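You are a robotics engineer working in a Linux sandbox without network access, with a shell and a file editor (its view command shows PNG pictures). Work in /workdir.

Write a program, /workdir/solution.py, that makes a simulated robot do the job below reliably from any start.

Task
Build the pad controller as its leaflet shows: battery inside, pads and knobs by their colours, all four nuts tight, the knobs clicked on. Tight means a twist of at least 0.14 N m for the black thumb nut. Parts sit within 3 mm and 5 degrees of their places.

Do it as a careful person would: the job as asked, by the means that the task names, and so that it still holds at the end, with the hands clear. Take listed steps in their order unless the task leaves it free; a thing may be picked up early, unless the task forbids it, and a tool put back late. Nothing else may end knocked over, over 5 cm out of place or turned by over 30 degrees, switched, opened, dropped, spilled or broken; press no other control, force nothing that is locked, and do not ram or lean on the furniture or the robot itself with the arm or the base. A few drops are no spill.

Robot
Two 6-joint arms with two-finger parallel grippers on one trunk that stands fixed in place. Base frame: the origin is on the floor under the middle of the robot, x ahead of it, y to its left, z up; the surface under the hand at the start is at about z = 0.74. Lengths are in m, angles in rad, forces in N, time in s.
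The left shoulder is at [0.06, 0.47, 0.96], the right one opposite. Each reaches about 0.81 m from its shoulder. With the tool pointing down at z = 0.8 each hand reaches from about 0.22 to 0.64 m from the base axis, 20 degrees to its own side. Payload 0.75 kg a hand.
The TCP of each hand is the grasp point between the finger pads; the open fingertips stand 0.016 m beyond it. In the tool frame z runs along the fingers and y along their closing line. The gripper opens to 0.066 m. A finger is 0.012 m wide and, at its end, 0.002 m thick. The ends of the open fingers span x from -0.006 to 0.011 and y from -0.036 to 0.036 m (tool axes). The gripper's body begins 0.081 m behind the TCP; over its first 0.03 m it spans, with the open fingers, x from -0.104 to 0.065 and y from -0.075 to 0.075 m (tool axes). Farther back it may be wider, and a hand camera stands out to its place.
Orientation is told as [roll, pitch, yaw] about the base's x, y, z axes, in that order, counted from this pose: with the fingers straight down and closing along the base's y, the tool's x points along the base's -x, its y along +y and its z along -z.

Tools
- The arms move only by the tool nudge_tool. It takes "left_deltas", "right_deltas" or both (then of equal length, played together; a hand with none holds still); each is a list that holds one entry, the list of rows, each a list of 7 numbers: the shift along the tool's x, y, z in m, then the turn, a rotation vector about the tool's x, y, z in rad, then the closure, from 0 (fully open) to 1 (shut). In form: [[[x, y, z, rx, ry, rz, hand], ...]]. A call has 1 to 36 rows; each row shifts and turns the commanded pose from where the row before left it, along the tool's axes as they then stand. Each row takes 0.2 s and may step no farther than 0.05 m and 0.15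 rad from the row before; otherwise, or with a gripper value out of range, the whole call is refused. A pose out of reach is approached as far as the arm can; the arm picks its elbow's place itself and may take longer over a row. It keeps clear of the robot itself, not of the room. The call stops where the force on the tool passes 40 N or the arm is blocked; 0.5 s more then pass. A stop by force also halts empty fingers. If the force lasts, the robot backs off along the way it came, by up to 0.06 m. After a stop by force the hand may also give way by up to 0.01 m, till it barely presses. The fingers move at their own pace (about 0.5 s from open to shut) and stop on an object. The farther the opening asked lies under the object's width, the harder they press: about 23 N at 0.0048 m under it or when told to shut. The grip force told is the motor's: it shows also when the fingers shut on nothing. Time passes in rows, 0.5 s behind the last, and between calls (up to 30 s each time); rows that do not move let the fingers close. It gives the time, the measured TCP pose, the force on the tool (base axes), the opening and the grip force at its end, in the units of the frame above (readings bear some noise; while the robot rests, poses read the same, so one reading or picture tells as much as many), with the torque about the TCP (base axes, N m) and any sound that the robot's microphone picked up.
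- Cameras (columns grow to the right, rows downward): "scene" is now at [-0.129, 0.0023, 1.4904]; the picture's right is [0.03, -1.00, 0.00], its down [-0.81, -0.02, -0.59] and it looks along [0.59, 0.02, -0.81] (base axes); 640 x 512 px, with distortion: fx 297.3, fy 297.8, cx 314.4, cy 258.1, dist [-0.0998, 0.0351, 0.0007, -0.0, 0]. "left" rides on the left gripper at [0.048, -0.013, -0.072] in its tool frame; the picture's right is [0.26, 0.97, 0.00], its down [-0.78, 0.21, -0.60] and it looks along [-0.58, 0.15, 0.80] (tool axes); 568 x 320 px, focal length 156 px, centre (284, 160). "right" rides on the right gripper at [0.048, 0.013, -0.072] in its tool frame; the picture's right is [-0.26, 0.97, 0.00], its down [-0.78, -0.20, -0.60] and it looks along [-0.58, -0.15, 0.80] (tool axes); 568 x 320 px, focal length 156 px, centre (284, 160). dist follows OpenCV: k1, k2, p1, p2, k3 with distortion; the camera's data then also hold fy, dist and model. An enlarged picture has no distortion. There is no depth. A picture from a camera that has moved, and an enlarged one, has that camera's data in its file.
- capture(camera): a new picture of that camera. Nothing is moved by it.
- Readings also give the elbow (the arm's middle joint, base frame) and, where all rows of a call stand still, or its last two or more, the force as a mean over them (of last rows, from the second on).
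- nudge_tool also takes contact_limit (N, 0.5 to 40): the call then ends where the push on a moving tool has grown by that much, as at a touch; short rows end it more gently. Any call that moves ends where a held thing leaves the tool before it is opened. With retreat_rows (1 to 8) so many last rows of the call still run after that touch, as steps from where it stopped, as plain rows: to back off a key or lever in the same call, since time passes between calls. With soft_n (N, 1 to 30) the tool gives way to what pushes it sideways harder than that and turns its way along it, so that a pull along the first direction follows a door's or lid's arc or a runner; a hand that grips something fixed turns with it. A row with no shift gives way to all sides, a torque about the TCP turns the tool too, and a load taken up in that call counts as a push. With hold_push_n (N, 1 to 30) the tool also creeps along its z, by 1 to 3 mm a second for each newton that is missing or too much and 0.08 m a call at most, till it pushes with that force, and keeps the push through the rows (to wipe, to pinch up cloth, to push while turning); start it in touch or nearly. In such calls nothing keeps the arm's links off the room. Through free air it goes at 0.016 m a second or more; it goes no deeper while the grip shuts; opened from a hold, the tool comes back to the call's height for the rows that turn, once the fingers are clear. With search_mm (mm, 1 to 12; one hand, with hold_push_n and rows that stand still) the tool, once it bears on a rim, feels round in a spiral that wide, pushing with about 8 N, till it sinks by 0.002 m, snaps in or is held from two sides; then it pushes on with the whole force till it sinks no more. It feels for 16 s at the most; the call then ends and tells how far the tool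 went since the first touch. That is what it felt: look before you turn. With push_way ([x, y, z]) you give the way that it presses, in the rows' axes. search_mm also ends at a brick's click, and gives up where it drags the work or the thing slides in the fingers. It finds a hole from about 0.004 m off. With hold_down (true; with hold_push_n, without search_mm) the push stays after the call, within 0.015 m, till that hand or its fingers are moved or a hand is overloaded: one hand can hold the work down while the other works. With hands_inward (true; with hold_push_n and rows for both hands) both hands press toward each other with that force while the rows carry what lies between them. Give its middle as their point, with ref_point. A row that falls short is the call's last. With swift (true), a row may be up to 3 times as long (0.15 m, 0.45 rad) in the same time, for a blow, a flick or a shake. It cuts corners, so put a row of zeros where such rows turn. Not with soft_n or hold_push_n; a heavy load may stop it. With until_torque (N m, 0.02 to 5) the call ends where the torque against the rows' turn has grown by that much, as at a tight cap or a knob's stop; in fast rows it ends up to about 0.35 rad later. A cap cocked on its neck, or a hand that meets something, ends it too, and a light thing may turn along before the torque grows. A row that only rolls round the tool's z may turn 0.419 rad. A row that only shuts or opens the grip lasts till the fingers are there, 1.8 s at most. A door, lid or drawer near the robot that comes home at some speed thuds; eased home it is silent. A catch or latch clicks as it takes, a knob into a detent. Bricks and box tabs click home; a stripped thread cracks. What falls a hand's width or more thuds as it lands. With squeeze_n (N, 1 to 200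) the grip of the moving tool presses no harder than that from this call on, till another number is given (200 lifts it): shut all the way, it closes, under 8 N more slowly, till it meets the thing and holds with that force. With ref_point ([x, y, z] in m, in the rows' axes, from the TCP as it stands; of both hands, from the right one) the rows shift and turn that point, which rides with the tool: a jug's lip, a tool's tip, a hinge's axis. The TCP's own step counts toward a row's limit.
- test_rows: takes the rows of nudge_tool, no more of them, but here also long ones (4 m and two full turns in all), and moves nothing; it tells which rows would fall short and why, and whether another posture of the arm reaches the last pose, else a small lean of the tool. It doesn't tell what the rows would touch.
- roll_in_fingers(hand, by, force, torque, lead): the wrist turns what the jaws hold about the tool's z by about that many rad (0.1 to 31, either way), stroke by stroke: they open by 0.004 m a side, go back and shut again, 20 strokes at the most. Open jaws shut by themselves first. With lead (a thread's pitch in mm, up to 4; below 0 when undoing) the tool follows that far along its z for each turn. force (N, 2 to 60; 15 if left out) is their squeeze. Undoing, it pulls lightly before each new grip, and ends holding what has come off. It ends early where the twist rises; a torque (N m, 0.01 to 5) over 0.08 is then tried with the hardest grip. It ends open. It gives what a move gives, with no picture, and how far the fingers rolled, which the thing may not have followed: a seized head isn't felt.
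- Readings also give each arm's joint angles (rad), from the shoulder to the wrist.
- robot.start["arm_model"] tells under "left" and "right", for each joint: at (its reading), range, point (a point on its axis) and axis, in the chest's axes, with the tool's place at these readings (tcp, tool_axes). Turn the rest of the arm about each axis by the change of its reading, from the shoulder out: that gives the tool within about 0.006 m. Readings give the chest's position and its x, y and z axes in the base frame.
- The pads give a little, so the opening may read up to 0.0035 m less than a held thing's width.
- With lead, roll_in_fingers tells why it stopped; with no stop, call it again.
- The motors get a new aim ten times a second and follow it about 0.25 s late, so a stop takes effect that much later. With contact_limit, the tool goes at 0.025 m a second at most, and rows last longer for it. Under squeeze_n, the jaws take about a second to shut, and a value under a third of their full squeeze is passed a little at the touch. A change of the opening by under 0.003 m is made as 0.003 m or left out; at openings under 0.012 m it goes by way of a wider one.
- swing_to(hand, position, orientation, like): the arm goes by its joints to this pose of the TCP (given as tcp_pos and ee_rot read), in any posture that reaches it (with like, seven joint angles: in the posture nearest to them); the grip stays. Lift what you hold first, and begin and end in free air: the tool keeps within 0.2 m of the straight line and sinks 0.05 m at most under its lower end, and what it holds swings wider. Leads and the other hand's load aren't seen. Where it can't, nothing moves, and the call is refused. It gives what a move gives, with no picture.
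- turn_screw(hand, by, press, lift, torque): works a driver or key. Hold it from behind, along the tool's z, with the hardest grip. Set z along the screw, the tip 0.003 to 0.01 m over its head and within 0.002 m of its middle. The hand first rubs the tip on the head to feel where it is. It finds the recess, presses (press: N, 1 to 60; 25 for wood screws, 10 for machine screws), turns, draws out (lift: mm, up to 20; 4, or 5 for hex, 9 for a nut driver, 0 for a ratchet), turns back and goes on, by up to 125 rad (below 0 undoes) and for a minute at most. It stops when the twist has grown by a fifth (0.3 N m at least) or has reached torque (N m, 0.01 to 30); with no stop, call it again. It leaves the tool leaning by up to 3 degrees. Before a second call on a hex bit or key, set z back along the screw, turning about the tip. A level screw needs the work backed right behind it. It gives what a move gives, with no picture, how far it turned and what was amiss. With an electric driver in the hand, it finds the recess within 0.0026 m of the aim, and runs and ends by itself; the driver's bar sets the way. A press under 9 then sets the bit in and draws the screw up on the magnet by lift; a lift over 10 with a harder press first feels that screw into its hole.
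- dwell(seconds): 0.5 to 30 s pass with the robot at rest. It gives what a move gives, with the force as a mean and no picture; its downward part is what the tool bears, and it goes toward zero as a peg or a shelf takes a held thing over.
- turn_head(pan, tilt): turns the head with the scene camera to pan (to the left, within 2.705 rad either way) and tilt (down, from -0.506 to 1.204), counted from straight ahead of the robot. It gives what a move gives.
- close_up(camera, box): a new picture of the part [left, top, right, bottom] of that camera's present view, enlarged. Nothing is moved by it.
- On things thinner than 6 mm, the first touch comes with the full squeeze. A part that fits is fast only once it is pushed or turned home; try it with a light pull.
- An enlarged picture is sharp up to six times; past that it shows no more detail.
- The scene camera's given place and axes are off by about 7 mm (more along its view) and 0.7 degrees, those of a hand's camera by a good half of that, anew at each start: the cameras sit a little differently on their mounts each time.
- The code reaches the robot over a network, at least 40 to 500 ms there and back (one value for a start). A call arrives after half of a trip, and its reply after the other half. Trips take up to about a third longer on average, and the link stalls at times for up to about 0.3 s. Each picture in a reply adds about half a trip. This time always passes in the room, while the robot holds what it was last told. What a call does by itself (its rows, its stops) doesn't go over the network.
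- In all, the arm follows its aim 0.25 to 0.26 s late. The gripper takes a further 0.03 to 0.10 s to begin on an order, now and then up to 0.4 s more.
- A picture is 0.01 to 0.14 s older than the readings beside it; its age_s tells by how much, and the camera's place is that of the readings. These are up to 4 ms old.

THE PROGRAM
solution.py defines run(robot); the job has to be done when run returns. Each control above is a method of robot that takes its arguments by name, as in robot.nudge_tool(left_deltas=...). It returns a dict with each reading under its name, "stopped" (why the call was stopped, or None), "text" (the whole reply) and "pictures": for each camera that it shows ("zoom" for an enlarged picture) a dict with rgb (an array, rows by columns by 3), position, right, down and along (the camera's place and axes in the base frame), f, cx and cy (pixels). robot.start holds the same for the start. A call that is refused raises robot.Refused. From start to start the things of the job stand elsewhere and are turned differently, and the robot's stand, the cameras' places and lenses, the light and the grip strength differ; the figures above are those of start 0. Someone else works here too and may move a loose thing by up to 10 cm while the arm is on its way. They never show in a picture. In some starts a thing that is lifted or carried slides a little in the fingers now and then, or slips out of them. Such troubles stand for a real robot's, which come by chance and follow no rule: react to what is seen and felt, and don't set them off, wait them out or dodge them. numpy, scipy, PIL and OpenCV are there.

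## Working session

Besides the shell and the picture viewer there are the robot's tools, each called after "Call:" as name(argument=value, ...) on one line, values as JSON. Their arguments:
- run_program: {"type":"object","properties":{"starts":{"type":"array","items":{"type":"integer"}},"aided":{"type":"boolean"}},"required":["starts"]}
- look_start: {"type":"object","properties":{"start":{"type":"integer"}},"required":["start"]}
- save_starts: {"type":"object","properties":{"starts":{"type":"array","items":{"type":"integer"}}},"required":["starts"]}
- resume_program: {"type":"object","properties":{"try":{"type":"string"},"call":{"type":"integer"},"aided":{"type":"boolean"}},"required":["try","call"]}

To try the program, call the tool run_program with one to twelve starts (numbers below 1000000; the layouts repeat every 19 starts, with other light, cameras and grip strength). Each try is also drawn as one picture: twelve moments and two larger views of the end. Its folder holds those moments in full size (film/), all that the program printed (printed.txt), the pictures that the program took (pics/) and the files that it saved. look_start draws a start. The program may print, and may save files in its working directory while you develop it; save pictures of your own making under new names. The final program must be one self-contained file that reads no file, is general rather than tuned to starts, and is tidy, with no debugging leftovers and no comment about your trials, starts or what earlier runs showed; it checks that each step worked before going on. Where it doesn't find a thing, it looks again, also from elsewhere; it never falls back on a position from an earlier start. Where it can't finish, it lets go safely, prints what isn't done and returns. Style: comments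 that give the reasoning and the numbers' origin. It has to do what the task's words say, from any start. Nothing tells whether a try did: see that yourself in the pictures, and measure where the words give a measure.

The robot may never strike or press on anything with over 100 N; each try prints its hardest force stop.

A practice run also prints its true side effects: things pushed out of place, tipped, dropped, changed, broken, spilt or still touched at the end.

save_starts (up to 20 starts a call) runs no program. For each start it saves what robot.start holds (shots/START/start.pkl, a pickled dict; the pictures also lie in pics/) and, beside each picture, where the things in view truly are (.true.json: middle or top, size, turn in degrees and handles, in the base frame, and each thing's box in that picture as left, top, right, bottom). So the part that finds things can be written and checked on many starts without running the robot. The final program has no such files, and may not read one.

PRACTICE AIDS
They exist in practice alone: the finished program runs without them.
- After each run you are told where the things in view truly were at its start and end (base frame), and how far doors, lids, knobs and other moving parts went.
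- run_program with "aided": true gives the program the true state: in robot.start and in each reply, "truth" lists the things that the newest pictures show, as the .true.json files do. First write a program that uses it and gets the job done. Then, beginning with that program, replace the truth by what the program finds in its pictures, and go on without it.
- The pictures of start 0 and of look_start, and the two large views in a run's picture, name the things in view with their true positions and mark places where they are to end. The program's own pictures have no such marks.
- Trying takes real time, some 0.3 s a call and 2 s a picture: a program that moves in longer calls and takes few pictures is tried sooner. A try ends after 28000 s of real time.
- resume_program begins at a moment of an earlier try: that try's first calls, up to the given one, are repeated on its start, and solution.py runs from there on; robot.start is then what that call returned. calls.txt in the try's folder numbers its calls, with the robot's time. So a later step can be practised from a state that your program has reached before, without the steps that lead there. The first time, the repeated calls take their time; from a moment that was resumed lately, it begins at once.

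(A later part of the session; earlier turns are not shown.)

```bash
cd /workdir; cat dev/src/50_finding.py dev/src/60_arm.py
```

```text
# ---------------------------------------------------------------------------------------------
# Finding parts anywhere on the bench. Pictures are flattened into a plan seen from above; colour
# proposes places there, and the edge fit has the last word.
# ---------------------------------------------------------------------------------------------

CELL = 1.5 * MM
PLAN_CORNER, PLAN_SIZE = np.array([0.15, -0.63]), np.array([498, 840])  # all that the arms can reach
PLAN_POINTS = np.moveaxis(np.indices(PLAN_SIZE, np.float32), 0, -1) * np.float32(CELL) + np.float32(PLAN_CORNER)


def cells(points):
    index = np.rint((np.asarray(points)[..., :2] - PLAN_CORNER) / CELL).astype(int)
    index = np.clip(index, 0, PLAN_SIZE - 1)
    return index[..., 0], index[..., 1]


def paint(plan, points, value):
    """Fill the points' convex hull."""
    corners = np.rint(16 * (points[:, :2] - PLAN_CORNER) / CELL)[:, ::-1].astype(np.int32)
    cv2.fillConvexPoly(plan, cv2.convexHull(corners), float(value), shift=4)
    return plan


def disc(radius):
    reach = int(radius / CELL)
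    return np.uint8(np.hypot(*np.mgrid[-reach:reach + 1, -reach:reach + 1]) <= radius / CELL)


def ramp(value, zero, one):
    return np.clip((value - zero) / (one - zero), 0, 1)


def hue_match(tones, colour, width):
    """0 to 1: how far tones have a colour's hue, to within `width` degrees; glare may pale it."""
    tint = tone(COLOURS[colour])[1:]
    strength = norm(tones[..., 1:]) + 1e-6
    cosine = tones[..., 1:] @ unit(tint) / strength
    return np.float32(ramp(cosine, np.cos(1.5 * width * DEG), np.cos(0.7 * width * DEG))
                      * ramp(strength / norm(tint), 0.2, 0.45))


class Part:
    def __init__(self, kind, at, support=1.0):
        self.kind, self.shape, self.at, self.support = kind, kind.shape, at, support
        self.origin = at  # where it last lay outside the case
        self.lost = False

    @property
    def middle(self):
        return apply(self.at, self.kind.middle)

    @property
    def corners(self):
        return apply(self.at, self.kind.corners)


class Plan:
    """Views from one camera pose, flattened onto the bench."""

    def __init__(self, views):
        self.views, self.eye = views, views[0].at[:3, 3]
        rgb = np.zeros((*PLAN_SIZE, 3), np.float32)
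        self.seen = np.zeros(PLAN_SIZE, bool)
        for view in views:
            pixels = view.project(np.insert(PLAN_POINTS, 2, TABLE, -1))
            inside, flat = view.contains(pixels, 1), view.sample(pixels)
            both = inside & self.seen
            gain = rgb[both].mean() / flat[both].mean() if both.sum() > 100 else 1
            rgb[inside] = gain * flat[inside]
            self.seen |= inside
        rgb[~self.seen] = np.median(rgb[self.seen][::50], 0)
        self.tones = tone(cv2.GaussianBlur(rgb, (0, 0), 0.7))
        # The bench is the commonest grey in the middle; its tint is the camera's colour cast.
        middle = (np.abs(PLAN_POINTS - [0.5, 0]) < [0.16, 0.4]).all(-1)
        self.tones -= np.median(self.tones[middle & (norm(self.tones[..., 1:]) < 0.3)][::20], 0)
        self.tones[..., 1:] += tone(COLOURS['grey'])[1:]
        self.neutral = ramp(norm(self.tones[..., 1:]), 0.35, 0.22)

    def lifted(self, point, z):
        """A point at the level z that lies on the same ray as the given one."""
        return self.eye + (point - self.eye) * (z - self.eye[2]) / (point[..., 2:] - self.eye[2])

    def view_of(self, point):
        return min(self.views, key=lambda view: np.abs(view.project(point) / view.size - 0.5).max())

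    def blot(self, parts, margin=0.0):
        """The cells that these parts hide."""
        blot = np.zeros(PLAN_SIZE, np.uint8)
        for part in parts:
            for corners in part.kind.shape.solids if part.kind is BOARD else [part.kind.corners]:
                paint(blot, self.lifted(apply(part.at, corners), TABLE), 1)
        return cv2.dilate(blot, disc(margin)) > 0

    def large_guesses(self, kind, z):
        """Likely poses of a large part whose underside is near z, by matching a rough top view."""
        def coarse(plan):
            return cv2.resize(np.float32(plan), None, fx=1 / 3, fy=1 / 3, interpolation=cv2.INTER_AREA)

        light, marks_z, bonus = self.tones[..., 0], z, 0
        if kind is CASE:
            # Seen at a slant its outline is nearly square; its four bright studs tell its turn.
            specks = cv2.morphologyEx(light, cv2.MORPH_TOPHAT, disc(7 * MM)) * self.neutral
            match = coarse(cv2.dilate(ramp(specks, 0.2, 0.9), disc(3 * MM)))
            bonus = cv2.blur(coarse(ramp(light, -0.1, -0.5) * self.neutral), (27, 27))
            marks_z += (WALL_TOP + STUD_TOP) / 2 * MM
        elif kind is BOARD:
            # Glare can leave only a hint of its green, but the gold frames of its switches still show.
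            frames = ramp(cv2.morphologyEx(self.tones[..., 2], cv2.MORPH_TOPHAT, disc(6 * MM)), 0.1, 0.25)
            match = coarse(ramp(self.tones[..., 1], -0.05, -0.13) - cv2.dilate(frames, disc(1.5 * MM)))
        else:
            match = coarse(ramp(light, 0.25, 0.55) * self.neutral)
        scale = 3 * CELL * (self.eye[2] - marks_z) / (self.eye[2] - TABLE)
        grid = np.moveaxis(np.mgrid[-36:37, -36:37], 0, -1) * scale
        yaws, scores = np.linspace(0, np.pi if kind is CASE else 2 * np.pi, 60, endpoint=False), []
        for yaw in yaws:
            local = grid @ rot_z(yaw)[:2, :2] / MM
            if kind is CASE:
                inside, outside = (norm(local[:, :, None] - STUDS) < 6).any(-1), np.zeros(1)
            else:
                beyond = (np.abs(local) - kind.size[:2] / 2 / MM).max(-1)
                windows = (np.abs(local[:, :, None] - SWITCHES).max(-1) < 14).any(-1)
                inside, outside = (beyond < 0) & ~windows, (np.abs(beyond - 8) < 6) | windows
            template = np.float32(inside / inside.sum() - outside / max(outside.sum(), 1))
            scores.append(cv2.filter2D(match, -1, template, borderType=cv2.BORDER_CONSTANT))
        best, turn = np.max(scores, 0) + bonus, np.argmax(scores, 0)
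        for _ in range(3):
            i, j = np.unravel_index(best.argmax(), best.shape)
            best[max(i - 4, 0):i + 5, max(j - 4, 0):j + 5] = 0
            x, y, _ = self.lifted(np.append(PLAN_POINTS[3 * i + 1, 3 * j + 1], TABLE), marks_z)
            for more in (0,) if kind is CASE else (0, np.pi):
                yield upright(x, y, z, yaws[turn[i, j]] + more)

    def gold_end_first(self, case_at):
        """The empty case is nearly the same both ways round; the gold in its bay tells which it is."""
        def gold(at):
            line = np.linspace([-17, 0, FLOOR_TOP], [-17, 0, FLOOR_TOP + 17], 12) * MM
            return hue_match(self.tones[cells(self.lifted(apply(at, line), TABLE))], 'gold', 25).sum()
        return max((case_at, case_at @ upright(0, 0, 0, np.pi)), key=gold)

    def spots(self, colour, ignored):
        """Bench points round which a patch of this colour, as big as a small part, stands out."""
        if colour == 'black':
            around = cv2.medianBlur(np.uint8(np.clip(128 + 60 * self.tones[..., 0], 0, 255)), 41)
            match = ramp(self.tones[..., 0] - (around - np.float32(128)) / 60, -0.1, -0.6) * self.neutral
        else:
            match = hue_match(self.tones, colour, 12)
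        match = np.float32(match * ~ignored)
        score = cv2.GaussianBlur(match, (0, 0), 4) - 0.8 * cv2.blur(match, (45, 45))
        peaks = np.argwhere((score == cv2.dilate(score, np.ones((11, 11)))) & (score > 0.25))
        for i, j in peaks[np.argsort(-score[tuple(peaks.T)])][:24]:
            window = np.s_[max(i - 24, 0):i + 25, max(j - 24, 0):j + 25]
            labels = cv2.connectedComponents(np.uint8(cv2.blur(match[window], (3, 3)) > 0.4))[1]
            own = (labels == labels[min(i, 24), min(j, 24)]) & (labels > 0)
            spot = PLAN_POINTS[i, j]
            # On a long or evenly coloured patch the peak wanders; its centre of area doesn't.
            if colour != 'black' and 0 < own.sum() * CELL ** 2 < (46 * MM) ** 2:
                spot = PLAN_POINTS[window][own].mean(0)
            yield np.append(spot, TABLE)

    def try_small(self, kind, spot, covers):
        view = self.view_of(spot)
        x, y, _ = self.lifted(spot, TABLE + kind.middle[2])
        yaws = {12: [0], 4: [0, 45], 1: range(0, 360, 60)}[kind.turns]
        turn = 0 if kind.round else 12
        guesses = [upright(x, y, TABLE, yaw * DEG) @ pose(at=(-5.5 * MM * (kind is BATTERY), 0, 0)) for yaw in yaws]
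        if kind.colour == 'black':  # under glare only its near side looks black
            guesses.append(pose(at=8 * MM * unit((spot - self.eye) * [1, 1, 0])) @ guesses[0])
        best = max((fit(view, kind.shape, guess, spread([2.5, 2.5, 0.2], [0.2, 0.2, turn]), covers, 500, 1)
                    for guess in guesses), key=lambda found: found.support)
        return Part(kind, best.at, best.support)

    def small_parts(self, kinds, large_parts):
        # Beyond the arms' reach stand the leaflets, whose pictures of parts would pass for parts.
        far = np.min([norm(PLAN_POINTS - at[:2]) for at in SHOULDERS.values()], 0) > 0.76
        ignored = self.blot(large_parts, 2 * MM) | ~self.seen | far
        covers = [(part.kind.shape, part.at, MM) for part in large_parts]
        spots = {colour: list(self.spots(colour, ignored)) for colour in {kind.colour for kind in kinds}}
        tried = [self.try_small(kind, spot, covers) for kind in set(kinds) for spot in spots[kind.colour]]
        found = []
        for part in sorted(tried, key=lambda part: -part.support):
            if part.support > 0.72 and all(norm(part.middle - other.middle) > 13 * MM for other in found):
                found.append(part)
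        return found

    def bare(self, parts):
        """The cells of the kit's own bench that are seen to be empty."""
        soft = cv2.GaussianBlur(self.tones, (0, 0), 0.8)
        edges = norm(cv2.morphologyEx(soft, cv2.MORPH_GRADIENT, np.ones((3, 3)))) > 0.17
        grey = (norm(self.tones[..., 1:] - tone(COLOURS['grey'])[1:]) < 0.15) & (self.tones[..., 0] > -0.6)
        # Opening the area stops it from leaking through a gap in an edge.
        even = cv2.morphologyEx(np.uint8(grey & self.seen & ~edges & ~self.blot(parts)), cv2.MORPH_OPEN, disc(4 * MM))
        labels = cv2.connectedComponents(even, connectivity=4)[1]
        beside = labels[self.blot(parts, 20 * MM)]
        return labels == np.bincount(beside[beside > 0], minlength=2)[1:].argmax() + 1


# ---------------------------------------------------------------------------------------------
# An arm: where its tool truly is, how to get it somewhere despite soft joints, and its camera.
# ---------------------------------------------------------------------------------------------

# Links and joint ranges as robot.start['arm_model'] gives them; the upper arm is cranked.
UPPER_ARM, FOREARM, HAND, CRANK = 0.30585, 0.3, 0.1998, 0.19595
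# The ranges are narrowed to leave room for corrections; a straight elbow could make none.
LOWEST = np.array([-1.9, -1.2, CRANK + 0.3, -1.4, 0.45, -2.85])
HIGHEST = np.array([1.9, 1.15, 2.8, 1.4, 2.1, 2.85])
STIFFNESS = np.array([200, 450, 400, 150, 110, 30])  # N m per rad, from pressing on the bench
DOWNWARD = np.diag([-1.0, 1, -1])
WIDEST = 0.066
TIP = np.array([4, 0, 16]) * MM  # the middle of the fingers' ends, which lies off the roll axis


class Trouble(Exception):
    """A step didn't go as planned. The job lets go, looks again and plans anew."""


def finger_shape(gap):
    """The fingers' last 40 mm, measured on the hand camera's pictures."""
    shape = Shape(0.8)
    for side in (-1, 1):
        shape.prism(rectangle(32.3, 15.6, 0.6, side * (gap / 2 / MM + 11.7)), -24, 16, 'black',
                    rectangle(10, 1.7, 4, side * (gap / 2 / MM + 0.8)), show='top side', crease=0.8)
    return shape


def hand_shape(gap):
    """The fingers at their full length, for what they hide."""
    shape = Shape()
    for side in (-1, 1):
        shape.prism(rectangle(52, 30, -2, side * (gap / 2 / MM + 21)), -59, 16,
                    top=rectangle(10, 1.7, 4, side * (gap / 2 / MM + 0.8)))
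    return shape


class Arm:
    def __init__(self, robot, side):
        self.robot, self.side = robot, side
        self.shoulder, self.sign = SHOULDERS[side], 1 if side == 'right' else -1
        self.camera = Camera(robot, side, robot.start)
        # Joint zeros, bending at shoulder and elbow, the arm's base as the head sees it, camera mount.
        self.errors = Estimate(np.concatenate([
            np.array([0.9, 0.7, 0.7, 2, 2, 2, 0.4, 0.4]) * DEG, np.sqrt(np.diag(spread([12, 12, 5], 0.15))),
            np.sqrt(np.diag(spread([3.5, 3.5, 7], 0.4)))]))
        self.closure = 0.0
        self.snaps = 0  # how many were heard
        self.read(robot.start)
        self.mount = inverse(self.forward(self.joints)) @ self.camera.start_pose
        self.aim = self.joints  # where the joints would be if nothing were in the way
        self.lean = np.zeros(6)  # -1 to 1: against which side of its friction each joint is driven
        self.command = self.command_for(self.aim)

    def read(self, reply):
        roll, pitch, yaw = reply[f'{self.side}_ee_rot']
        told = pose(rot_z(yaw) @ rot_y(pitch) @ rot_x(roll) @ DOWNWARD, reply[f'{self.side}_tcp_pos'])
        self.joints = self.backward(told)  # finer than the joint readings themselves
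        self.gap = reply[f'{self.side}_finger_gap']
        self.force = np.array(reply[f'{self.side}_contact_force'])
        self.torque = np.array(reply[f'{self.side}_torque'])
        self.snaps += 'snap' in str(reply.get('heard'))
        return reply

    def forward(self, q):
        waist = rot_z(self.sign * q[0])
        forearm = waist @ rot_y(q[1] + q[2])
        hand = forearm @ rot_z(self.sign * q[3]) @ rot_y(q[4]) @ rot_z(self.sign * q[5])
        return pose(hand, self.shoulder + UPPER_ARM * (waist @ rot_y(q[1] + CRANK))[:, 2]
                    + FOREARM * forearm[:, 2] + HAND * hand[:, 2])

    def backward(self, tools):
        """The elbow-up joints for any array of tool poses; out of reach, the elbow is all but straight."""
        along = tools[..., :3, 2]
        wrist = tools[..., :3, 3] - HAND * along - self.shoulder
        outward = unit(wrist * [1, 1, 0])
        cosine = (dot(wrist, wrist) - UPPER_ARM ** 2 - FOREARM ** 2) / (2 * UPPER_ARM * FOREARM)
        bend = np.arccos(np.clip(cosine, -1, 0.995))
        lift = (np.arctan2(dot(wrist, outward), wrist[..., 2])
                - np.arctan2(FOREARM * np.sin(bend), UPPER_ARM + FOREARM * np.cos(bend)))
        forearm = outward * np.sin(lift + bend)[..., None] + UP * np.cos(lift + bend)[..., None]
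        sideways = cross(UP, outward)
        return np.stack([
            self.sign * np.arctan2(outward[..., 1], outward[..., 0]), lift - CRANK, bend + CRANK,
            self.sign * np.arctan2(dot(along, sideways), dot(along, cross(sideways, forearm))),
            np.arccos(np.clip(dot(along, forearm), -1, 1)),
            self.sign * np.arctan2(dot(tools[..., :3, 1], forearm), -dot(tools[..., :3, 0], forearm))], -1)

    def misreading(self, q, errors):
        return errors[:6] + self.load(q) * [0, errors[6], errors[7], 0, 0, 0]

    @staticmethod
    def load(q):
        """The arm's own weight on shoulder and elbow, as shares of that at full stretch."""
        load = np.zeros_like(q)
        load[..., 2] = np.sin(q[..., 1] + q[..., 2])
        load[..., 1] = 0.52 * np.sin(q[..., 1] + CRANK) + 0.48 * load[..., 2]
        return load

    def base(self, errors):
        return moved(pose(at=self.shoulder), errors[8:14]) @ pose(at=-self.shoulder)

    def tool_at(self, q, errors=None):
        errors = self.errors.value if errors is None else errors
        return self.base(errors) @ self.forward(q + self.misreading(q, errors))

    def joints_for(self, tools):
        """The joint readings at which the tool truly has these poses."""
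        q = self.backward(inverse(self.base(self.errors.value)) @ tools)
        return q - self.misreading(q - self.misreading(q, self.errors.value), self.errors.value)

    def room(self, tools):
        """How far (rad) the joints stay inside their ranges; below zero a pose is out of reach."""
        q = self.joints_for(tools)
        return np.minimum(q - LOWEST, HIGHEST - q).min(-1)

    @property
    def tool(self):
        return self.tool_at(self.joints)

    @property
    def rolled(self):
        return self.sign * self.aim[5]

    def eye_in_hand(self, errors):
        return moved(self.mount, errors[14:])

    def eye(self, errors):
        return self.tool_at(self.joints, errors) @ self.eye_in_hand(errors)

    def view(self, points):
        return self.camera.view(self.eye(self.errors.value), points)

    @property
    def cover(self):
        return hand_shape(self.gap), self.tool, 0.7 * MM

    def command_for(self, q):
        """The pose to ask for so that the joints come to rest at q.

        Each joint sags under the arm's weight and trails by its friction; both were measured by
        driving the joints to and fro.
        """
        load = self.load(q)
        sag = load * [0, 0.025, 0.0077, 0, 0, 0]
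        friction = np.abs(load) * [0, 0.018, 0.0075, 0, 0, 0] + [0.0027, 0, 0, 0.0025, 0.0033, 0.0023]
        return self.forward(q - sag + self.lean * friction)

    def follow(self, path, learn=1.0):
        """Go through a list of joint readings, one each 0.2 s.

        The share `learn` of what the joints then fall short of is added to later moves. In touch
        with something that must be none, since it would only press harder.
        """
        rows = []
        for q in path:
            # A joint that isn't to move is left in the middle of its friction, where it stays put.
            self.lean, self.aim = np.clip(0.7 * self.lean + (q - self.aim) / 0.0008, -1, 1), q
            rows += self.rows_to_aim()
        self.send(rows)
        self.aim = self.aim + learn * (self.joints - self.aim)
        self.command = self.command_for(self.aim)

    def rows_to_aim(self):
        last, self.command = self.command, self.command_for(self.aim)
        whole = twist_between(last, self.command)
        pieces = 1 + int(max(norm(whole[:3]) / 0.049, norm(whole[3:]) / 0.149))  # a row's limits
        stops = [moved(last, whole * k / pieces) for k in range(pieces + 1)]
        return [twist_between(a, b).tolist() for a, b in zip(stops, stops[1:])]

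    def send(self, rows):
        for first in range(0, len(rows), 36):
            deltas = [[[*row, self.closure] for row in rows[first:first + 36]]]
            reply = self.read(self.robot.nudge_tool(**{f'{self.side}_deltas': deltas}))
            if reply['stopped']:  # the robot then takes the measured pose for its command
                self.aim, self.lean, self.command = self.joints, np.zeros(6), self.forward(self.joints)
                raise Trouble(f"the {self.side} arm {reply['stopped'].split(';')[0]}")

    def relax(self):
        """Stop pressing, and stay here."""
        self.aim, self.lean = self.joints, np.zeros(6)
        self.send(self.rows_to_aim())

    def roll(self, angle):
        """Turn the last joint alone, which may go faster than the others."""
        count = 1 + int(abs(angle) / 0.415)
        self.aim = self.aim + [0, 0, 0, 0, 0, self.sign * angle]
        self.command = self.command @ upright(0, 0, 0, angle)
        self.send([[0, 0, 0, 0, 0, float(angle) / count]] * count)

    def push(self, force):
        """Aim so far past where the joints are that their springs press straight down with this force."""
        rise = np.array([self.forward(self.joints + step)[2, 3] for step in 1e-5 * np.eye(6)])
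        torques = -force * (rise - self.forward(self.joints)[2, 3]) / 1e-5
        self.follow(np.linspace(self.aim, self.joints + torques / STIFFNESS, 4)[1:], learn=0)

    def line(self, a, b, speed=0.15):
        """Joints along a straight line between two tool poses, setting off and arriving gently."""
        qa, qb = self.joints_for(a), self.joints_for(b)
        count = 1 + int(max(norm(b[:3, 3] - a[:3, 3]) / (0.2 * speed), np.abs(qb - qa)[3:].max() / 0.1))
        share = np.arange(1, count + 1)[:, None] / count
        share = (share + share * share * (3 - 2 * share)) / 2
        tools = a + share[:, None] * (b - a)
        tools[:, :3, 2] = unit(tools[:, :3, 2])
        path = self.joints_for(tools)
        path[:, 5:] = qa[5] + share * (qb[5] - qa[5])  # the roll can't pass its stop
        return list(path)

    def move(self, *goals, speed=0.15, learn=1.0):
        stops = [self.tool_at(self.aim), *goals]
        self.follow([q for a, b in zip(stops, goals) for q in self.line(a, b, speed)], learn)

    def settle(self, goal, tolerance, points=(TIP,), least=1):
        """Go to a pose and correct until the tool's `points` are there; height matters less.

        Each move lands some 0.7 mm off by chance, so the corrections are averaged.
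        """
        for count in range(1, 8):
            self.move(goal, speed=0.06, learn=max(1 / count, 0.35) if least > 1 or count > 1 else 0.7)
            miss = norm((apply(self.tool, points) - apply(goal, points)) * [1, 1, 0.3]).max()
            if miss < tolerance and count >= least:
                break
        return miss

    def open_to(self, gap):
        """Takes effect with the next move."""
        self.closure = float(np.clip(1 - gap / WIDEST, 0, 1))

    def fingers_to(self, gap):
        self.open_to(gap)
        self.send([[0] * 6])

    def learn_fingers(self):
        """Find where the camera sits from where it sees the fingers.

        Their glossy inner faces can pass for background, so two openings have to agree.
        """
        noise, fits = spread(0.1, 0.4), []
        doubt = self.errors.doubt(self.eye_in_hand, pose()) + 4 * noise
        for gap in (0.055, 0.03, 0.042):
            self.fingers_to(gap)
            view = self.camera.view(self.eye_in_hand(self.errors.value), level(rectangle(0.04, gap + 0.045), TIP[2]))
            found = fit(view, finger_shape(self.gap), pose(), doubt, budget=20000, tries=12)
            if found.support > 0.8:
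                for other in fits:
                    if norm(apply(found.at, TIP) - apply(other.at, TIP)) < 0.9 * MM:
                        return all(self.errors.learn(self.eye_in_hand, pose(), one, noise) for one in (other, found))
                fits.append(found)
        return False

    def learn_joints(self, shape, at):
        """Find how the joints misread from how the camera sees a thing that the head has located."""
        view = self.view(apply(self.tool, WIDE_FRAME))
        noise = spread(0.6, 0.15)
        doubt = self.errors.doubt(self.eye, at) + 9 * noise
        found = fit(view, shape, at, doubt, [self.cover], 8000)
        for share in (0.25, 0.06):
            if found.support < 0.8:
                found = fit(view, shape, found.at, share * doubt, [self.cover], 8000)
        return found.support > 0.6 and self.errors.learn(self.eye, at, found, noise)


WIDE_FRAME = np.array([[50, -100, 20], [50, 100, 20], [-60, 0, 16]]) * MM  # all but the fingers' roots
```

```bash
cd /workdir; cat dev/src/20_shapes.py dev/src/40_fit.py
```

```text
# ---------------------------------------------------------------------------------------------
# Shapes: convex solids that hide things, and sample points on the edges that a camera can see.
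# ---------------------------------------------------------------------------------------------

# Typical pixel values in the scene camera. Only hue and the sign of a contrast are relied on.
COLOURS = dict(red=(160, 52, 48), yellow=(185, 148, 35), green=(45, 120, 62), blue=(42, 78, 155),
               navy=(45, 54, 118), gold=(175, 135, 50), orange=(185, 95, 42), purple=(95, 58, 135),
               resist=(35, 90, 50), white=(190, 192, 195), black=(24, 25, 28), grey=(80, 84, 90),
               steel=(85, 86, 88))
TONE_AXES = np.array([[1 / 3, 1 / 3, 1 / 3], [0.707, -0.707, 0], [0.408, 0.408, -0.816]], np.float32)
SHARP, SMOOTH, PRINTED = 0, 1, 2  # a smooth edge (a cylinder's side) shows only as a silhouette


def tone(rgb):
    """Log brightness and two log colour ratios: exposure and shade change only the first."""
    return np.log(np.asarray(rgb, np.float32) + 10) @ TONE_AXES.T


def rectangle(width, depth, x=0.0, y=0.0):
    return np.array([[-1, -1], [1, -1], [1, 1], [-1, 1]]) * [width / 2, depth / 2] + [x, y]


def circle(diameter, x=0.0, y=0.0):
    angles = np.linspace(0, 2 * np.pi, 48 if diameter > 10 else 24, endpoint=False)
    return np.stack([np.cos(angles), np.sin(angles)], 1) * diameter / 2 + [x, y]


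def level(outline, z):
    return np.column_stack([outline, np.full(len(outline), float(z))])


def framed(points, margin):
    return (np.asarray(points)[:, None] + level(rectangle(2 * margin, 2 * margin), 0)).reshape(-1, 3)


class Shape:
    """Built in mm from anticlockwise outlines; kept in m."""

    def __init__(self, spacing=2.0):
        self.spacing = spacing
        self.edges = np.zeros((0, 21))
        self.solids = []
        self.planes = np.zeros((0, 10, 4))
        self.balls = np.zeros((0, 4))

    def edge(self, a, b, face, other_face, colour, kind=SHARP, beyond='grey', rounding=0.0, crease=0.5):
        """`crease` is the weight the edge has while both of its faces are in view."""
        count = max(1, int(round(norm(b - a) / self.spacing)))
        points = a + (np.arange(count)[:, None] + 0.5) / count * (b - a)
        rest = np.concatenate([unit(b - a), face, other_face, tone(COLOURS[colour]),
                               tone(COLOURS[beyond]), [kind, rounding * MM, crease]])
        self.edges = np.vstack([self.edges, np.hstack([points * MM, np.tile(rest, (count, 1))])])

    def prism(self, outline, z0, z1, colour=None, top=None, rounding=0.0, show='top side foot',
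              solid=True, **style):
        """A prism, or with `top` a frustum. Without a colour it only hides what lies behind it."""
        low, high = level(outline, z0), level(outline if top is None else top, z1)
        sides = unit(cross(np.roll(low, -1, 0) - low, high - low))
        if solid:
            few = np.arange(8) * len(low) // 8
            planes = np.vstack([np.column_stack([sides, dot(sides, low) * MM])[few],
                                [0, 0, 1, z1 * MM], [0, 0, -1, -z0 * MM]])
            planes[:, 3] -= rounding * MM
            corners = np.vstack([low, high]) * MM
            middle = corners.mean(0)
            self.solids.append(corners)
            self.planes = np.concatenate([self.planes, planes[None]])
            self.balls = np.vstack([self.balls, [*middle, norm(corners - middle).max()]])
        if colour is None:
            return self
        # A rounded solid is a smaller sharp one, grown again when it is projected.
        before = np.roll(sides, 1, 0)
        inset = rounding * (sides + before) / (1 + dot(sides, before))[:, None]
        low, high = low - inset + rounding * UP, high - inset - rounding * UP
        style['rounding'] = rounding
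        for i in range(len(low)):
            j = (i + 1) % len(low)
            if 'top' in show:
                self.edge(high[i], high[j], UP, sides[i], colour, **style)
            if 'foot' in show:
                self.edge(low[i], low[j], -UP, sides[i], colour, **style)
            if 'side' in show:
                self.edge(low[i], high[i], before[i], sides[i], colour,
                          SMOOTH if len(low) > 8 else SHARP, **style)
        return self

    def brink(self, outline, z, face, colour, hole=False, **style):
        """The edge where a level face ends at an upright wall, without any solid."""
        ring = level(outline[::-1] if hole else outline, z)
        for a, b in zip(ring, np.roll(ring, -1, 0)):
            self.edge(a, b, face, unit(cross(b - a, UP)), colour, **style)
        return self

    def hole(self, outline, z0, z1, colour):
        return self.brink(outline, z1, UP, colour, hole=True).brink(outline, z0, -UP, colour, hole=True)

    def printed(self, ring, face, colour, ground):
        for a, b in zip(ring, np.roll(ring, -1, 0)):
            self.edge(a, b, face, unit(cross(b - a, face)), colour, PRINTED, ground)
        return self

    def hides(self, points, eye, margin=0.0):
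        """Which points (in the shape's axes) the solids, grown by `margin`, hide from the eye."""
        rays = eye - points
        way = unit(rays)
        to_ball = eye - self.balls[:, :3]
        miss = dot(to_ball, to_ball) - (way @ to_ball.T) ** 2
        i, j = np.nonzero(miss < (self.balls[:, 3] + 2 * abs(margin)) ** 2)
        normals = self.planes[j, :, :3]
        room = self.planes[j, :, 3] + margin - dot(normals, points[i, None])
        rate = dot(normals, rays[i, None]) + 1e-15
        when = room / rate
        enter = np.where(rate < 0, when, 0).max(1, initial=0)
        leave = np.where(rate > 0, when, 1).min(1, initial=1)
        hidden = np.zeros(len(points), bool)
        hidden[i[enter < leave]] = True
        return hidden

    def add(self, other, at, with_edges=True):
        """Take in another shape that has the pose `at` in this one's axes."""
        edges, planes, balls = other.edges.copy(), other.planes.copy(), other.balls.copy()
        edges[:, :12] = (edges[:, :12].reshape(-1, 3) @ at[:3, :3].T).reshape(-1, 12)
        edges[:, :3] += at[:3, 3]
        planes[..., :3] = planes[..., :3] @ at[:3, :3].T
        planes[..., 3] += planes[..., :3] @ at[:3, 3]
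        balls[:, :3] = apply(at, balls[:, :3])
        if with_edges:
            self.edges = np.vstack([self.edges, edges])
        self.planes, self.balls = np.concatenate([self.planes, planes]), np.vstack([self.balls, balls])
        self.solids += [apply(at, corners) for corners in other.solids]
        return self


# ---------------------------------------------------------------------------------------------
# Finding a shape's pose in a picture by laying its edges on the picture's edges.
# ---------------------------------------------------------------------------------------------

class Camera:
    def __init__(self, robot, name, reply):
        self.robot, self.name = robot, name
        data = reply['pictures'][name]
        self.f, self.centre = data['f'], np.array([data['cx'], data['cy']])
        self.size = np.array(np.shape(data['rgb'])[1::-1])
        self.barrel = data.get('dist', (0, 0))[:2]
        left, _, right = np.linalg.svd(np.array([data['right'], data['down'], data['along']]).T)
        self.start_pose = pose(left @ right, data['position'])

    def imagine(self, at):
        """A blank view, to work out what would be in sight from the pose `at`."""
        return View(dict(rgb=np.zeros((*self.size[::-1], 0)), f=self.f, cx=self.centre[0], cy=self.centre[1]), at)

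    def view(self, at, points):
        """An enlarged picture that frames the points, from the camera at the pose `at`."""
        spots = apply(inverse(at), points)
        flat = spots[:, :2] / np.maximum(spots[:, 2:], 0.01)
        square = np.minimum(dot(flat, flat), 2)[:, None]
        pixels = self.f * flat * (1 + self.barrel[0] * square + self.barrel[1] * square ** 2) + self.centre
        low, high = np.clip([pixels.min(0), pixels.max(0)], 0, self.size)
        half = self.size * np.clip(((high - low) / self.size).max(), 1 / 6, 0.95) / 2
        middle = np.clip((low + high) / 2, half, self.size - half)
        box = np.concatenate([middle - half, middle + half]).round(2)
        return View(self.robot.close_up(camera=self.name, box=box.tolist())['pictures']['zoom'], at)


class View:
    """An enlarged picture, which is a plain pinhole picture, and its camera's pose."""

    def __init__(self, picture, at):
        self.rgb = np.asarray(picture['rgb'], np.float32)
        self.f = picture['f']
        self.centre = np.array([picture['cx'], picture['cy']]) - 0.5  # to pixel indices
        self.size = np.array(self.rgb.shape[1::-1])
        self.at = at

    def project(self, points):
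        spots = apply(inverse(self.at), points)
        return self.f * spots[..., :2] / np.maximum(spots[..., 2:], 1e-3) + self.centre

    def hit(self, pixel, z):
        """Where a pixel's ray meets the level z."""
        ray = self.at[:3, :3] @ [*(pixel - self.centre) / self.f, 1]
        return self.at[:3, 3] + ray * (z - self.at[2, 3]) / ray[2]

    def contains(self, pixels, border=3):
        return ((pixels > border) & (pixels < self.size - 1 - border)).all(-1)

    def sample(self, pixels, image=None):
        return cv2.remap(self.rgb if image is None else image, pixels.astype(np.float32), None,
                         cv2.INTER_LINEAR, borderMode=cv2.BORDER_REPLICATE)


class Outline:
    """The edge samples of a shape that a view should show, at most `most` of them.

    `covers` lists (shape, pose, margin) of other things that may be in the way.
    """

    def __init__(self, view, shape, at, covers=(), most=400):
        eye = (inverse(at) @ view.at)[:3, 3]
        e = shape.edges
        sight = unit(eye - e[:, :3])
        front, other = dot(e[:, 6:9], sight), dot(e[:, 9:12], sight)
        printed = e[:, 18] == PRINTED
        rim = np.where(printed, front > 0.15, (front > 0) != (other > 0))
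        fold = (e[:, 18] == SHARP) & (front > 0.1) & (other > 0.1) & (e[:, 20] > 0)
        keep = np.flatnonzero((rim | fold) & view.contains(view.project(apply(at, e[:, :3]))))
        stride = 1 + len(keep) // (4 * most)
        keep = keep[::stride]
        e, sight, rim, printed, front = e[keep], sight[keep], rim[keep], printed[keep], front[keep]
        bulge = unit(e[:, 9:12] + e[:, 6:9] * ~printed[:, None])
        outward = unit(cross(e[:, 3:6], sight))
        outward *= np.sign(dot(outward, np.where(rim[:, None], bulge, e[:, 9:12] - e[:, 6:9])))[:, None]
        # The light comes from above: a level face is brighter than a wall, the more so on black plastic.
        step = (e[:, 12:15] - e[:, 15:18]) * rim[:, None]
        step[:, 0] += (e[:, 8] > 0.9) * (front > 0) * ~printed * np.where(rim & (e[:, 12] > 3.7), 0.1, 0.6)
        step[:, 0] *= 0.6
        points = e[:, :3] + e[:, 19:20] * np.where(rim[:, None], outward, bulge)
        # An edge seen nearly end-on has no direction in the picture.
        seen = ~shape.hides(points, eye, -0.25 * MM) & (np.abs(dot(e[:, 3:6], sight)) < 0.97)
        for cover, cover_at, margin in covers:
            to_cover = inverse(cover_at)
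            seen[seen] = ~cover.hides(apply(to_cover @ at, points[seen]), (to_cover @ view.at)[:3, 3], margin)
        pick = np.flatnonzero(seen)
        self.length = len(pick) * stride * shape.spacing * MM
        if len(pick) > most:
            pick = pick[np.linspace(0, len(pick) - 1, most).astype(int)]
        e, rim, points, outward, step = e[pick], rim[pick], points[pick], outward[pick], step[pick]
        self.count = len(pick)
        self.pixels = view.project(apply(at, points))
        at = inverse(view.at) @ at
        spots = apply(at, points)
        self.normals = unit((outward @ at[:3, :3].T)[:, :2])
        slope = (at[None, :2, :3] - (spots[:, :2] / spots[:, 2:])[:, :, None] * at[2, :3])
        slope *= (view.f / spots[:, 2])[:, None, None]
        self.flow = np.concatenate([slope, cross(points[:, None], slope)], 2)  # pixels per twist
        self.scale = view.f / np.median(spots[:, 2]) if self.count else 1.0  # pixels per metre
        self.weights = np.where(rim, 1.0, e[:, 20])
        self.signed = norm(step) > 0.3
        self.step = unit(step).astype(np.float32)
        self.tinted = (norm(e[:, 13:15]) > 0.3) & (e[:, 18] != PRINTED)
        self.hue = unit(e[:, 13:15]).astype(np.float32)

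    def rate(self, inside, outside, which=slice(None)):
        """0 to 1: how well two tones pass for the two sides of each edge sample."""
        step = (inside - outside) * np.float32([0.6, 1, 1])
        size = dot(step, step)
        agree = np.clip(1.5 * dot(step, self.step[which]) / np.sqrt(size + 1e-6), 0, 1)
        # 0.05 in tone is about twice the grain of the cameras.
        score = size / (size + 0.05 ** 2) * np.where(self.signed[which], 0.25 + 0.75 * agree, 0.8)
        tint = inside[..., 1:]
        hued = np.clip(5 * (dot(tint, self.hue[which]) / np.sqrt(dot(tint, tint) + 0.02) - 0.65), 0.1, 1)
        return score * np.where(self.tinted[which], hued, 1)

    def rate_shifts(self, view, twists, step):
        """The mean rating after each of many small twists, judged at a grain of `step` pixels."""
        shifts = (twists @ self.flow.reshape(-1, 6).T).reshape(len(twists), -1, 2).astype(np.float32)
        shrink = max(1.0, step / 2)
        small = cv2.resize(view.rgb, None, fx=1 / shrink, fy=1 / shrink, interpolation=cv2.INTER_AREA)
        tones = tone(cv2.GaussianBlur(small, (0, 0), 0.6))
        sides = [view.sample((self.pixels + side * step * self.normals + 0.5) / shrink - 0.5 + shifts / shrink,
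                             tones) for side in (-0.7, 0.7)]
        contrast = norm(sides[0] - sides[1])
        return (self.rate(*sides) * contrast / (contrast + 0.25)) @ self.weights / self.weights.sum()

    def candidates(self, view, reach):
        """The picture's edges within `reach` pixels across each sample: (sample, offset, rating)."""
        steps = np.arange(-reach - 2, reach + 3)
        line = self.pixels[:, None] + steps[None, :, None] * self.normals[:, None]
        along = self.normals[:, None, ::-1] * [1, -1]
        profile = sum(view.sample(line + k * along) for k in (-1.5, 0, 1.5)) / 3
        rise = norm(profile[:, 2:] - profile[:, :-2])
        before, here, after = rise[:, :-2], rise[:, 1:-1], rise[:, 2:]
        i, k = np.nonzero((here >= before) & (here > after) & (here > 2.5))
        before, here, after = before[i, k], here[i, k], after[i, k]
        offsets = steps[k + 2] + 0.5 * (before - after) / (before - 2 * here + after)
        return i, offsets, self.rate(tone(profile[i, k]), tone(profile[i, k + 4]), i)


class Fit:
    """A pose with the information (inverse covariance) that the picture gave about it."""

    def __init__(self, at, information=np.zeros((6, 6)), support=0.0, length=0.0, tempered=None):
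        self.at = at
        self.information = information
        self.support = support  # the share of the expected edges that were found
        self.length = length  # how much edge was in view
        self.tempered = at if tempered is None else tempered  # nearer the guess where edges tell little


def search(view, shape, at, covariance, covers, budget):
    """Rate a grid of poses over 2.5 standard deviations; give its peaks, with its step in pixels."""
    outline = Outline(view, shape, at, covers, 110)
    if outline.count < 8:
        return
    root = np.linalg.cholesky(covariance + 1e-14 * np.eye(6))
    flow = outline.flow.reshape(-1, 6) @ root
    variances, axes = np.linalg.eigh(flow.T @ flow / outline.count)
    pixels = np.sqrt(np.maximum(variances, 1e-9))
    step = 2.0
    while np.prod(2 * np.round(2.5 * pixels / step) + 1) > 2 * budget:
        step *= 1.12
    ranges = [np.arange(-n, n + 1) * step / p for n, p in zip(np.round(2.5 * pixels / step), pixels)]
    grid = np.stack(np.meshgrid(*ranges), -1).reshape(-1, 6)
    grid = grid[np.argsort(norm(grid))[:budget]]
    twists = grid @ axes.T @ root.T
    scores = outline.rate_shifts(view, twists, step) * (1 - 0.012 * dot(grid, grid))
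    while scores.max() >= 0:
        best = scores.argmax()
        yield moved(at, twists[best]), step
        scores[norm((grid - grid[best]) * pixels) < 1.5 * step] = -1


def fit(view, shape, guess, covariance, covers=(), budget=1500, tries=4):
    """The shape's pose, near a guess that has the given covariance."""
    best = Fit(guess)
    for at, step in itertools.islice(search(view, shape, guess, covariance, covers, budget), tries):
        found = refine(view, shape, at, step, guess, covariance, covers)
        if found.support > best.support + 0.03:
            best = found
        if best.support > 0.9:
            break
    return best


def refine(view, shape, at, step, guess, covariance, covers):
    prior = np.linalg.inv(covariance + 1e-14 * np.eye(6))
    width = max(step, 2.0)
    for attempt in range(7):
        outline = Outline(view, shape, at, covers)
        if outline.count < 8:
            return Fit(guess)
        i, offsets, ratings = outline.candidates(view, int(1.5 * width + 2))
        slope = np.einsum('ni,nij->nj', outline.normals, outline.flow)[i]
        pull = prior @ twist_between(at, guess)
        twist = np.zeros(6)
        # Each sample shares its vote among the edges near it, within a narrowing window.
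        for sigma in np.geomspace(width, max(0.6, width / 3), 5):
            miss = offsets - slope @ twist
            votes = ratings ** 2 * np.exp(-0.5 * (miss / sigma) ** 2)
            shares = votes / (np.bincount(i, votes, outline.count)[i] + 0.15) * outline.weights[i]
            information = slope.T @ (slope * shares[:, None]) / sigma ** 2
            twist = np.linalg.solve(information + prior, slope.T @ (shares * offsets) / sigma ** 2 + pull)
        at = moved(at, twist)
        if width < 2 and np.abs(slope @ twist).max(initial=0) < 0.5:
            break
        width = max(1.2, width / 2)
    found = np.zeros(outline.count)
    close = np.abs(offsets - slope @ twist) < max(1.2, 0.3 * MM * outline.scale)
    np.maximum.at(found, i[close], np.minimum(1, 1.5 * ratings[close]))
    # Whole stretches of edge, some 25 mm each, err together: by 0.3 pixels and by 0.1 mm in the model.
    trust = outline.length / 0.025 / outline.count * sigma ** 2 / (0.3 ** 2 + (0.1 * MM * outline.scale) ** 2)
    trust = min(trust, 1)
    back = np.linalg.solve(trust * information + prior, (1 - trust) * prior @ twist_between(at, guess))
    return Fit(at, information, found @ outline.weights / outline.weights.sum(), outline.length, moved(at, back))


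class Estimate:
    """A Kalman filter for the small errors that decide where a camera truly is.

    `camera` is a function from these errors to the camera's pose.
    """

    def __init__(self, deviations):
        self.value = np.zeros(len(deviations))
        self.covariance = np.diag(np.square(deviations))

    def slopes(self, camera, at):
        seen = inverse(camera(self.value)) @ at
        return np.array([twist_between(at, camera(self.value + step) @ seen)
                         for step in 1e-5 * np.eye(len(self.value))]).T / 1e-5

    def doubt(self, camera, at):
        """How far from its true pose `at` a thing may seem to be."""
        slopes = self.slopes(camera, at)
        return slopes @ self.covariance @ slopes.T

    def learn(self, camera, at, found, noise):
        """Take in that a thing, which is at `at` but for `noise`, was seen as `found`."""
        slopes = self.slopes(camera, at)
        # Neighbouring edge samples err together, so they count for a fifth only.
        total = self.doubt(camera, at) + noise + np.linalg.inv(0.2 * found.information + np.eye(6))
        miss = twist_between(at, found.at)
        if miss @ np.linalg.solve(total, miss) > 40:  # a wrong fit, or the thing has been moved
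            return False
        gain = self.covariance @ slopes.T @ np.linalg.inv(total)
        self.value = self.value - gain @ miss
        self.covariance = self.covariance - gain @ total @ gain.T
        return True
```

```bash
cd /workdir; cat dev/dry.py dev/surveys.py; cat dev/traced.py dev/tail.py dev/build.py
```

```text
"""dry.py [-v] [-p] rundir...: play the planner from the first saved state without a robot"""
import sys,glob,io,time; sys.path.insert(0,'/workdir/dev')
import soldev as S
from soldev import *
S._D.txt=io.StringIO(); S._D.robot=None
from tools import sheet
def picture(job,extra=()):
    b=job.bench; im=np.zeros((*PLAN_SIZE,3),'u1'); im[b.ground]=(90,90,90); im[b.clutter]=(0,60,120)
    for p in b.parts: cv2.fillConvexPoly(im,cv2.convexHull(np.array(cells(p.corners))[::-1].T.astype('i4').copy()),tuple(map(int,COLOURS[p.kind.colour][::-1])))
    for k,at in extra: cv2.polylines(im,[np.array(cells(apply(at,k.corners[:4])))[::-1].T.astype('i4').copy()],True,(255,255,0) if k is CASE else (255,0,255))
    return im[::-1,::-1][20:460,60:780].copy()
def dry(d,verbose=False,state=0):
    job=S._restore(sorted(glob.glob(d+'/state_*.pkl'))[state]); b=job.bench; log=[]; puts=[]; im0=S._restore(sorted(glob.glob(d+'/state_*.pkl'))[state])
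    def pick(part,move):
        part.at=move.start; job.load=part; q=move.arm.joints_for(part.at@move.grip.tool)
        log.append(f"{part.kind.name[:4]}:{move.arm.side[0]}{move.cost:.1f}/{move.grip.lean/DEG:.0f}"+(f'/L{move.arm.load(q)[1]:.2f}' if part.kind.large else ''))
    def set_down(arm,at,*a): job.load.at=at; puts.append((job.load.kind,at)); log[-1]+='>'+(f'({at[0,3]*1e3:.0f},{at[1,3]*1e3:.0f},{yaw_of(at)/DEG:.0f})' if job.load.kind.large else ''); job.load=None
    def mount(arm,slot,at): b.loose.remove(job.load); b.fill(slot,at); job.load=None
    job.pick,job.set_down,job.mount=pick,set_down,mount
    for n in 'approach sight look_round tighten click hunt inspect'.split(): setattr(job,n,lambda *a:None)
    t=time.process_time()
    for slot in b.slots:
        try: S._step(job,slot)
        except Trouble as e:
            log.append(f'[{e}]')
            if 'to be seen' not in str(e): break
            b.fill(slot,slot.at); slot.done=True
    n=sum(x[0]!='[' for x in log)
    print(d.split('start')[1],f'{n} moves {time.process_time()-t:.0f}s:',' '.join(x for x in log if verbose or '/L' in x or x[0]=='[' or float(x.split(':')[1][1:].split('/')[0])>3.5))
    im=picture(im0,puts); cv2.putText(im,d.split('start')[1],(5,25),0,.8,(0,255,255),2); return im
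if __name__=='__main__':
    ims=[dry(d,'-v' in sys.argv) for d in sys.argv[1:] if d[0]!='-']
    sheet(ims,min(3,len(ims)),w=520 if len(ims)>2 else 660)
import sys; sys.path.insert(0,'/workdir/dev')
from tools import *
from show import files
def surveys(d):
    """yields (call no, [3 tile views at the told camera pose], truth)"""
    L=[x for x in load(d) if x[3]['pictures'] and x[1]!='start']; fs=files(d); fs=fs[len(fs)-len(L):]
    def pic(k): return {**list(L[k][3]['pictures'].values())[0],'file':fs[k]}
    def tile(k): return k<len(L) and L[k][2].get('camera')=='scene' and 'box' in L[k][2] and L[k][2]['box'][2]-L[k][2]['box'][0]>150
    k=0
    while k<len(L):
        if tile(k) and tile(k+1) and tile(k+2):
            C=campose(pic(k)); T={(t['name'],tuple(t['centre'])):t for j in range(3) for t in L[k+j][3].get('truth') or []}
            yield L[k][0],[view(pic(k+j),C) for j in range(3)],list(T.values()); k+=3
        else: k+=1
def plan_image(plan): return np.uint8(np.clip(np.exp((plan.tones+[4.5,0,0])@np.linalg.inv(TONE_AXES).T)-10,0,255))[...,::-1].copy()
TRACE_IN=['seat','tighten','click','run_down']; TRACE_OUT=['check_unmoved','gauge','nip','holds_fast']


# ======================= development only: tracing and resuming =======================
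import pickle, time, os, sys, traceback, io
cv2.setNumThreads(1)
np.set_printoptions(precision=1, suppress=True, linewidth=220)
class _Dev: n=0; pic=0; depth=0; truth=None; t=0
_D=_Dev()
def _log(*a):
    print(f'{_D.n:4d} {_D.t:6.0f}','  '*_D.depth+' '.join(str(x) for x in a),file=_D.txt,flush=True)
def _p(T): return f'({T[0,3]*1e3:.1f} {T[1,3]*1e3:.1f} {T[2,3]*1e3-740:.1f} y{yaw_of(T if T[2,2]>0 else T[:3,:3]@DOWNWARD)/DEG:.1f} t{min(tilt_of(T),np.pi-tilt_of(T))/DEG:.1f})'
def _s(x):
    if isinstance(x,np.ndarray): return _p(x) if x.shape==(4,4) else f'arr{x.shape}'
    if isinstance(x,Part): return f'{x.kind}{_p(x.at)}'
    if isinstance(x,Arm): return x.side
    if isinstance(x,Slot): return f'slot {x.kind} {x.at[:2,3]*1e3}'
    if isinstance(x,Fit): return f'fit{_p(x.at)} s{x.support:.2f}'
    if isinstance(x,Move): return f'move {x.arm.side} c{x.cost:.1f} lean{x.grip.lean/DEG:.0f} at{apply(x.grip.tool,TIP)*1e3} gy{yaw_of(x.grip.tool[:3,:3]@DOWNWARD)/DEG:.0f} ->{_p(x.goal)}'
    if isinstance(x,(float,np.floating)): return f'{x*1e3:.2f}'
    if isinstance(x,tuple): return ' '.join(map(_s,x))
    if isinstance(x,(Kind,bool,np.bool_,str,int)) or x is None: return str(x)
    return '.'
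class _Rec:
    def __init__(s,robot): s._r=robot; s.start=robot.start; s.Refused=robot.Refused; s._f=open('log.pkl','wb')
    def __getattr__(s,name):
        f=getattr(s._r,name)
        def g(**kw):
            t=time.time(); _D.n+=1
            r=f(**kw); _D.t=r.get('time',_D.t)
            q={k:v for k,v in r.items() if k!='pictures'}
            q['pictures']={c:{k:v for k,v in p.items() if k!='rgb'} for c,p in r.get('pictures',{}).items()}
            if q['pictures']: _D.pic+=1; _D.truth=r.get('truth'); _D.cam=kw.get('camera')
            pickle.dump((_D.n,name,kw,q,time.time()-t),s._f); s._f.flush()
            odd={k:v for k,v in q.items() if k not in _D.keys and k!='truth' and 'allow a turn' not in k and 'mean' not in k and not k.startswith('stop')}
            if r.get('stopped') or (odd and not q['pictures']): _log('!!',name,r.get('stopped'),odd)
            return r
        return g
def _trace(cls,name,extra=None,enter=False):
    if not hasattr(cls,name): return
    f=getattr(cls,name)
    def g(self,*a,**k):
        args=' '.join(_s(x) for x in a)
        if enter: _log('>',name,args); _D.depth+=1
        n=_D.n; c=time.process_time()
        try: r=f(self,*a,**k)
        except Trouble as t:
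            if not hasattr(t,'told'): t.told=1; _log('TROUBLE',name,t)
            raise
        finally: _D.depth-=enter
        c=time.process_time()-c
        if not enter or extra: _log(name,'' if enter else args,'=',_s(r),extra(self,*a) if extra else '',f'[{_D.n-n} calls]' if _D.n-n>1 else '',f'[{c:.1f} cpu]' if c>1 else '')
        return r
    setattr(cls,name,g)
def _true(part):
    if not _D.truth: return ''
    c=[t for t in _D.truth if t['name'].endswith(part.kind.name) and norm(t['centre']-part.middle)<0.05]
    if not c: return ''
    t=min(c,key=lambda t:norm(t['centre']-part.middle)); return f"true-est {(t['centre']-part.middle)*1e3} y{t['yaw']} t{t['tilt']}"
def _held(s,a,*r):
    h=s.held; return f'held tip-in-part {apply(inverse(h),TIP)*1e3} up-in-tool {np.arcsin(h[:2,2])/DEG} gap {a.gap*1e3:.1f} {_true(s.load)}' if s.load else ''
_fit=fit
def fit(view,shape,guess,covariance,covers=(),*a,**k):
    r=_fit(view,shape,guess,covariance,covers,*a,**k)
    fr=sys._getframe(1); who=fr.f_code.co_qualname
    if 'try_small' not in who:
        o=Outline(view,shape,r.at,covers,700)
        pickle.dump((view.pic,who,r.support,o.pixels.astype('f4'),view.at,guess,covariance,r.at),_D.fits); _D.fits.flush()
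        _log(f'  fit#{view.pic} {who.split(".")[-1]} s{r.support:.2f} L{r.length*1e3:.0f} d{twist_between(guess,r.at)/np.r_[[MM]*3,[DEG]*3]}')
    return r
_vi=View.__init__
def _vinit(s,*a): _vi(s,*a); s.pic=_D.pic
View.__init__=_vinit
for _n in 'calibrate pick set_down mount bring_case_near step let_go look_round'.split()+TRACE_IN: _trace(Job,_n,enter=True)
for _n in TRACE_OUT: _trace(Job,_n)
_trace(Job,'sight',lambda s,a,p,*r:_p(p.at)+' '+_true(p)); _trace(Job,'sight_load',_held)
_lo=Job.lower; Job.lower=lambda s,*a:_lo(*a) if _lo.__code__.co_varnames[0]!='self' else _lo(s,*a)
_trace(Job,'lower',lambda s,a,*r:f'F{a.force} tool{_p(a.tool)}'); _trace(Job,'is_seated',lambda s,a,p,*r:_p(p.at)+' '+_true(p))
_trace(Arm,'push',lambda s,*a:f'F{s.force} tool{_p(s.tool)}'); _trace(Arm,'roll',lambda s,*a:f'Tz {s.torque[2]:.2f} gap {s.gap*1e3:.1f} tool{_p(s.tool)}'); _trace(Arm,'settle'); _trace(Arm,'fingers_to',lambda s,*a:f'gap {s.gap*1e3:.1f} tool{_p(s.tool)}')
_trace(Arm,'learn_fingers'); _trace(Arm,'learn_joints')
for _n in ('next_move','working_place','by_way_of'): _trace(Planner,_n)
_trace(Bench,'survey',lambda s,*a:'; '.join(_s(p) for p in s.parts),enter=True)
_KINDS={str(k):k for k in [CASE,BOARD,PLATE,BATTERY,NUT,*PADS.values(),*KNOBS.values()]}
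class _P(pickle.Pickler):
    def persistent_id(s,o):
        if isinstance(o,_Rec): return 'robot'
        if isinstance(o,Kind): return 'k:'+str(o)
        if isinstance(o,Shape): return 's:'+next((n for n,k in _KINDS.items() if k.shape is o),'case')
        if isinstance(o,type) and globals().get(o.__name__) is o: return 'c:'+o.__name__
class _U(pickle.Unpickler):
    def persistent_load(s,i): return _D.robot if i=='robot' else _KINDS[i[2:]] if i[0]=='k' else _KINDS[i[2:]].shape if i[0]=='s' else globals()[i[2:]]
def _restore(path):
    job=Job.__new__(Job); job.__dict__.update(_U(open(path,'rb')).load())
    old=job.bench.slots; job.bench.slots=leaflet()
    for a,b in zip(old,job.bench.slots):
        b.__dict__.update({k:v for k,v in a.__dict__.items() if k in('filled','done')})
        if b.filled is not None: b.filled=b.at; b.done=b.done or not b.kind.round
    for arm in job.arms: arm.__dict__.setdefault('snaps',0); arm.__dict__.setdefault('command',arm.command_for(arm.aim))
    for p in job.bench.parts: p.__dict__.setdefault('origin',p.at)
    job.bench.fill(job.bench.slots[0],job.bench.slots[0].filled); return job
class _Stop(Exception): pass
_step=Job.step
def _saving_step(self,slot,*a):
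    k=self.bench.slots.index(slot)
    with open(f'state_{_D.n:04d}_slot{k}.pkl','wb') as f: _P(f).dump(self.__dict__)
    if k>=STOP_AT: raise _Stop()
    return _step(self,slot,*a)
Job.step=_saving_step
_run=run
def run(robot):
    _D.txt=open('trace.txt','w'); _D.fits=open('fits.pkl','wb'); _D.keys=set(robot.start); _D.robot=robot=_Rec(robot); t=time.time()
    try:
        if RESUME:
            _D.n=int(os.path.basename(RESUME).split('_')[1]); job=_restore(RESUME)
            (globals().get('experiment') or Job.build)(job)
        else: _run(robot)
    except _Stop: pass
    except Exception: _log(traceback.format_exc()); print(traceback.format_exc()[-700:])
    print(f'calls {_D.n} pics {_D.pic} real {time.time()-t:.0f} cpu {time.process_time():.0f}')
"""build.py: dev/sol.py only.  build.py dev [stop=N] [resume=statefile] [exp=file]: traced solution.py.  build.py final"""
import glob,sys,os
src=''.join(open(f).read() for f in sorted(glob.glob('/workdir/dev/src/*.py')))
open('/workdir/dev/sol.py','w').write(src)
o=dict(a.split('=') for a in sys.argv[2:])
tail=f"\nSTOP_AT={o.get('stop',99)}\nRESUME={o.get('resume') and os.path.abspath(o['resume'])!r}\n"+open('/workdir/dev/traced.py').read()+open('/workdir/dev/tail.py').read()+(open(o['exp']).read() if 'exp' in o else '')
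head="import os\nos.environ['OPENBLAS_NUM_THREADS']='1'\n"
open('/workdir/dev/soldev.py','w').write(head+src+tail)
if len(sys.argv)>1: open('/workdir/solution.py','w').write(src if sys.argv[1]=='final' else head+src+tail)
compile(src+tail,'s','exec')
```

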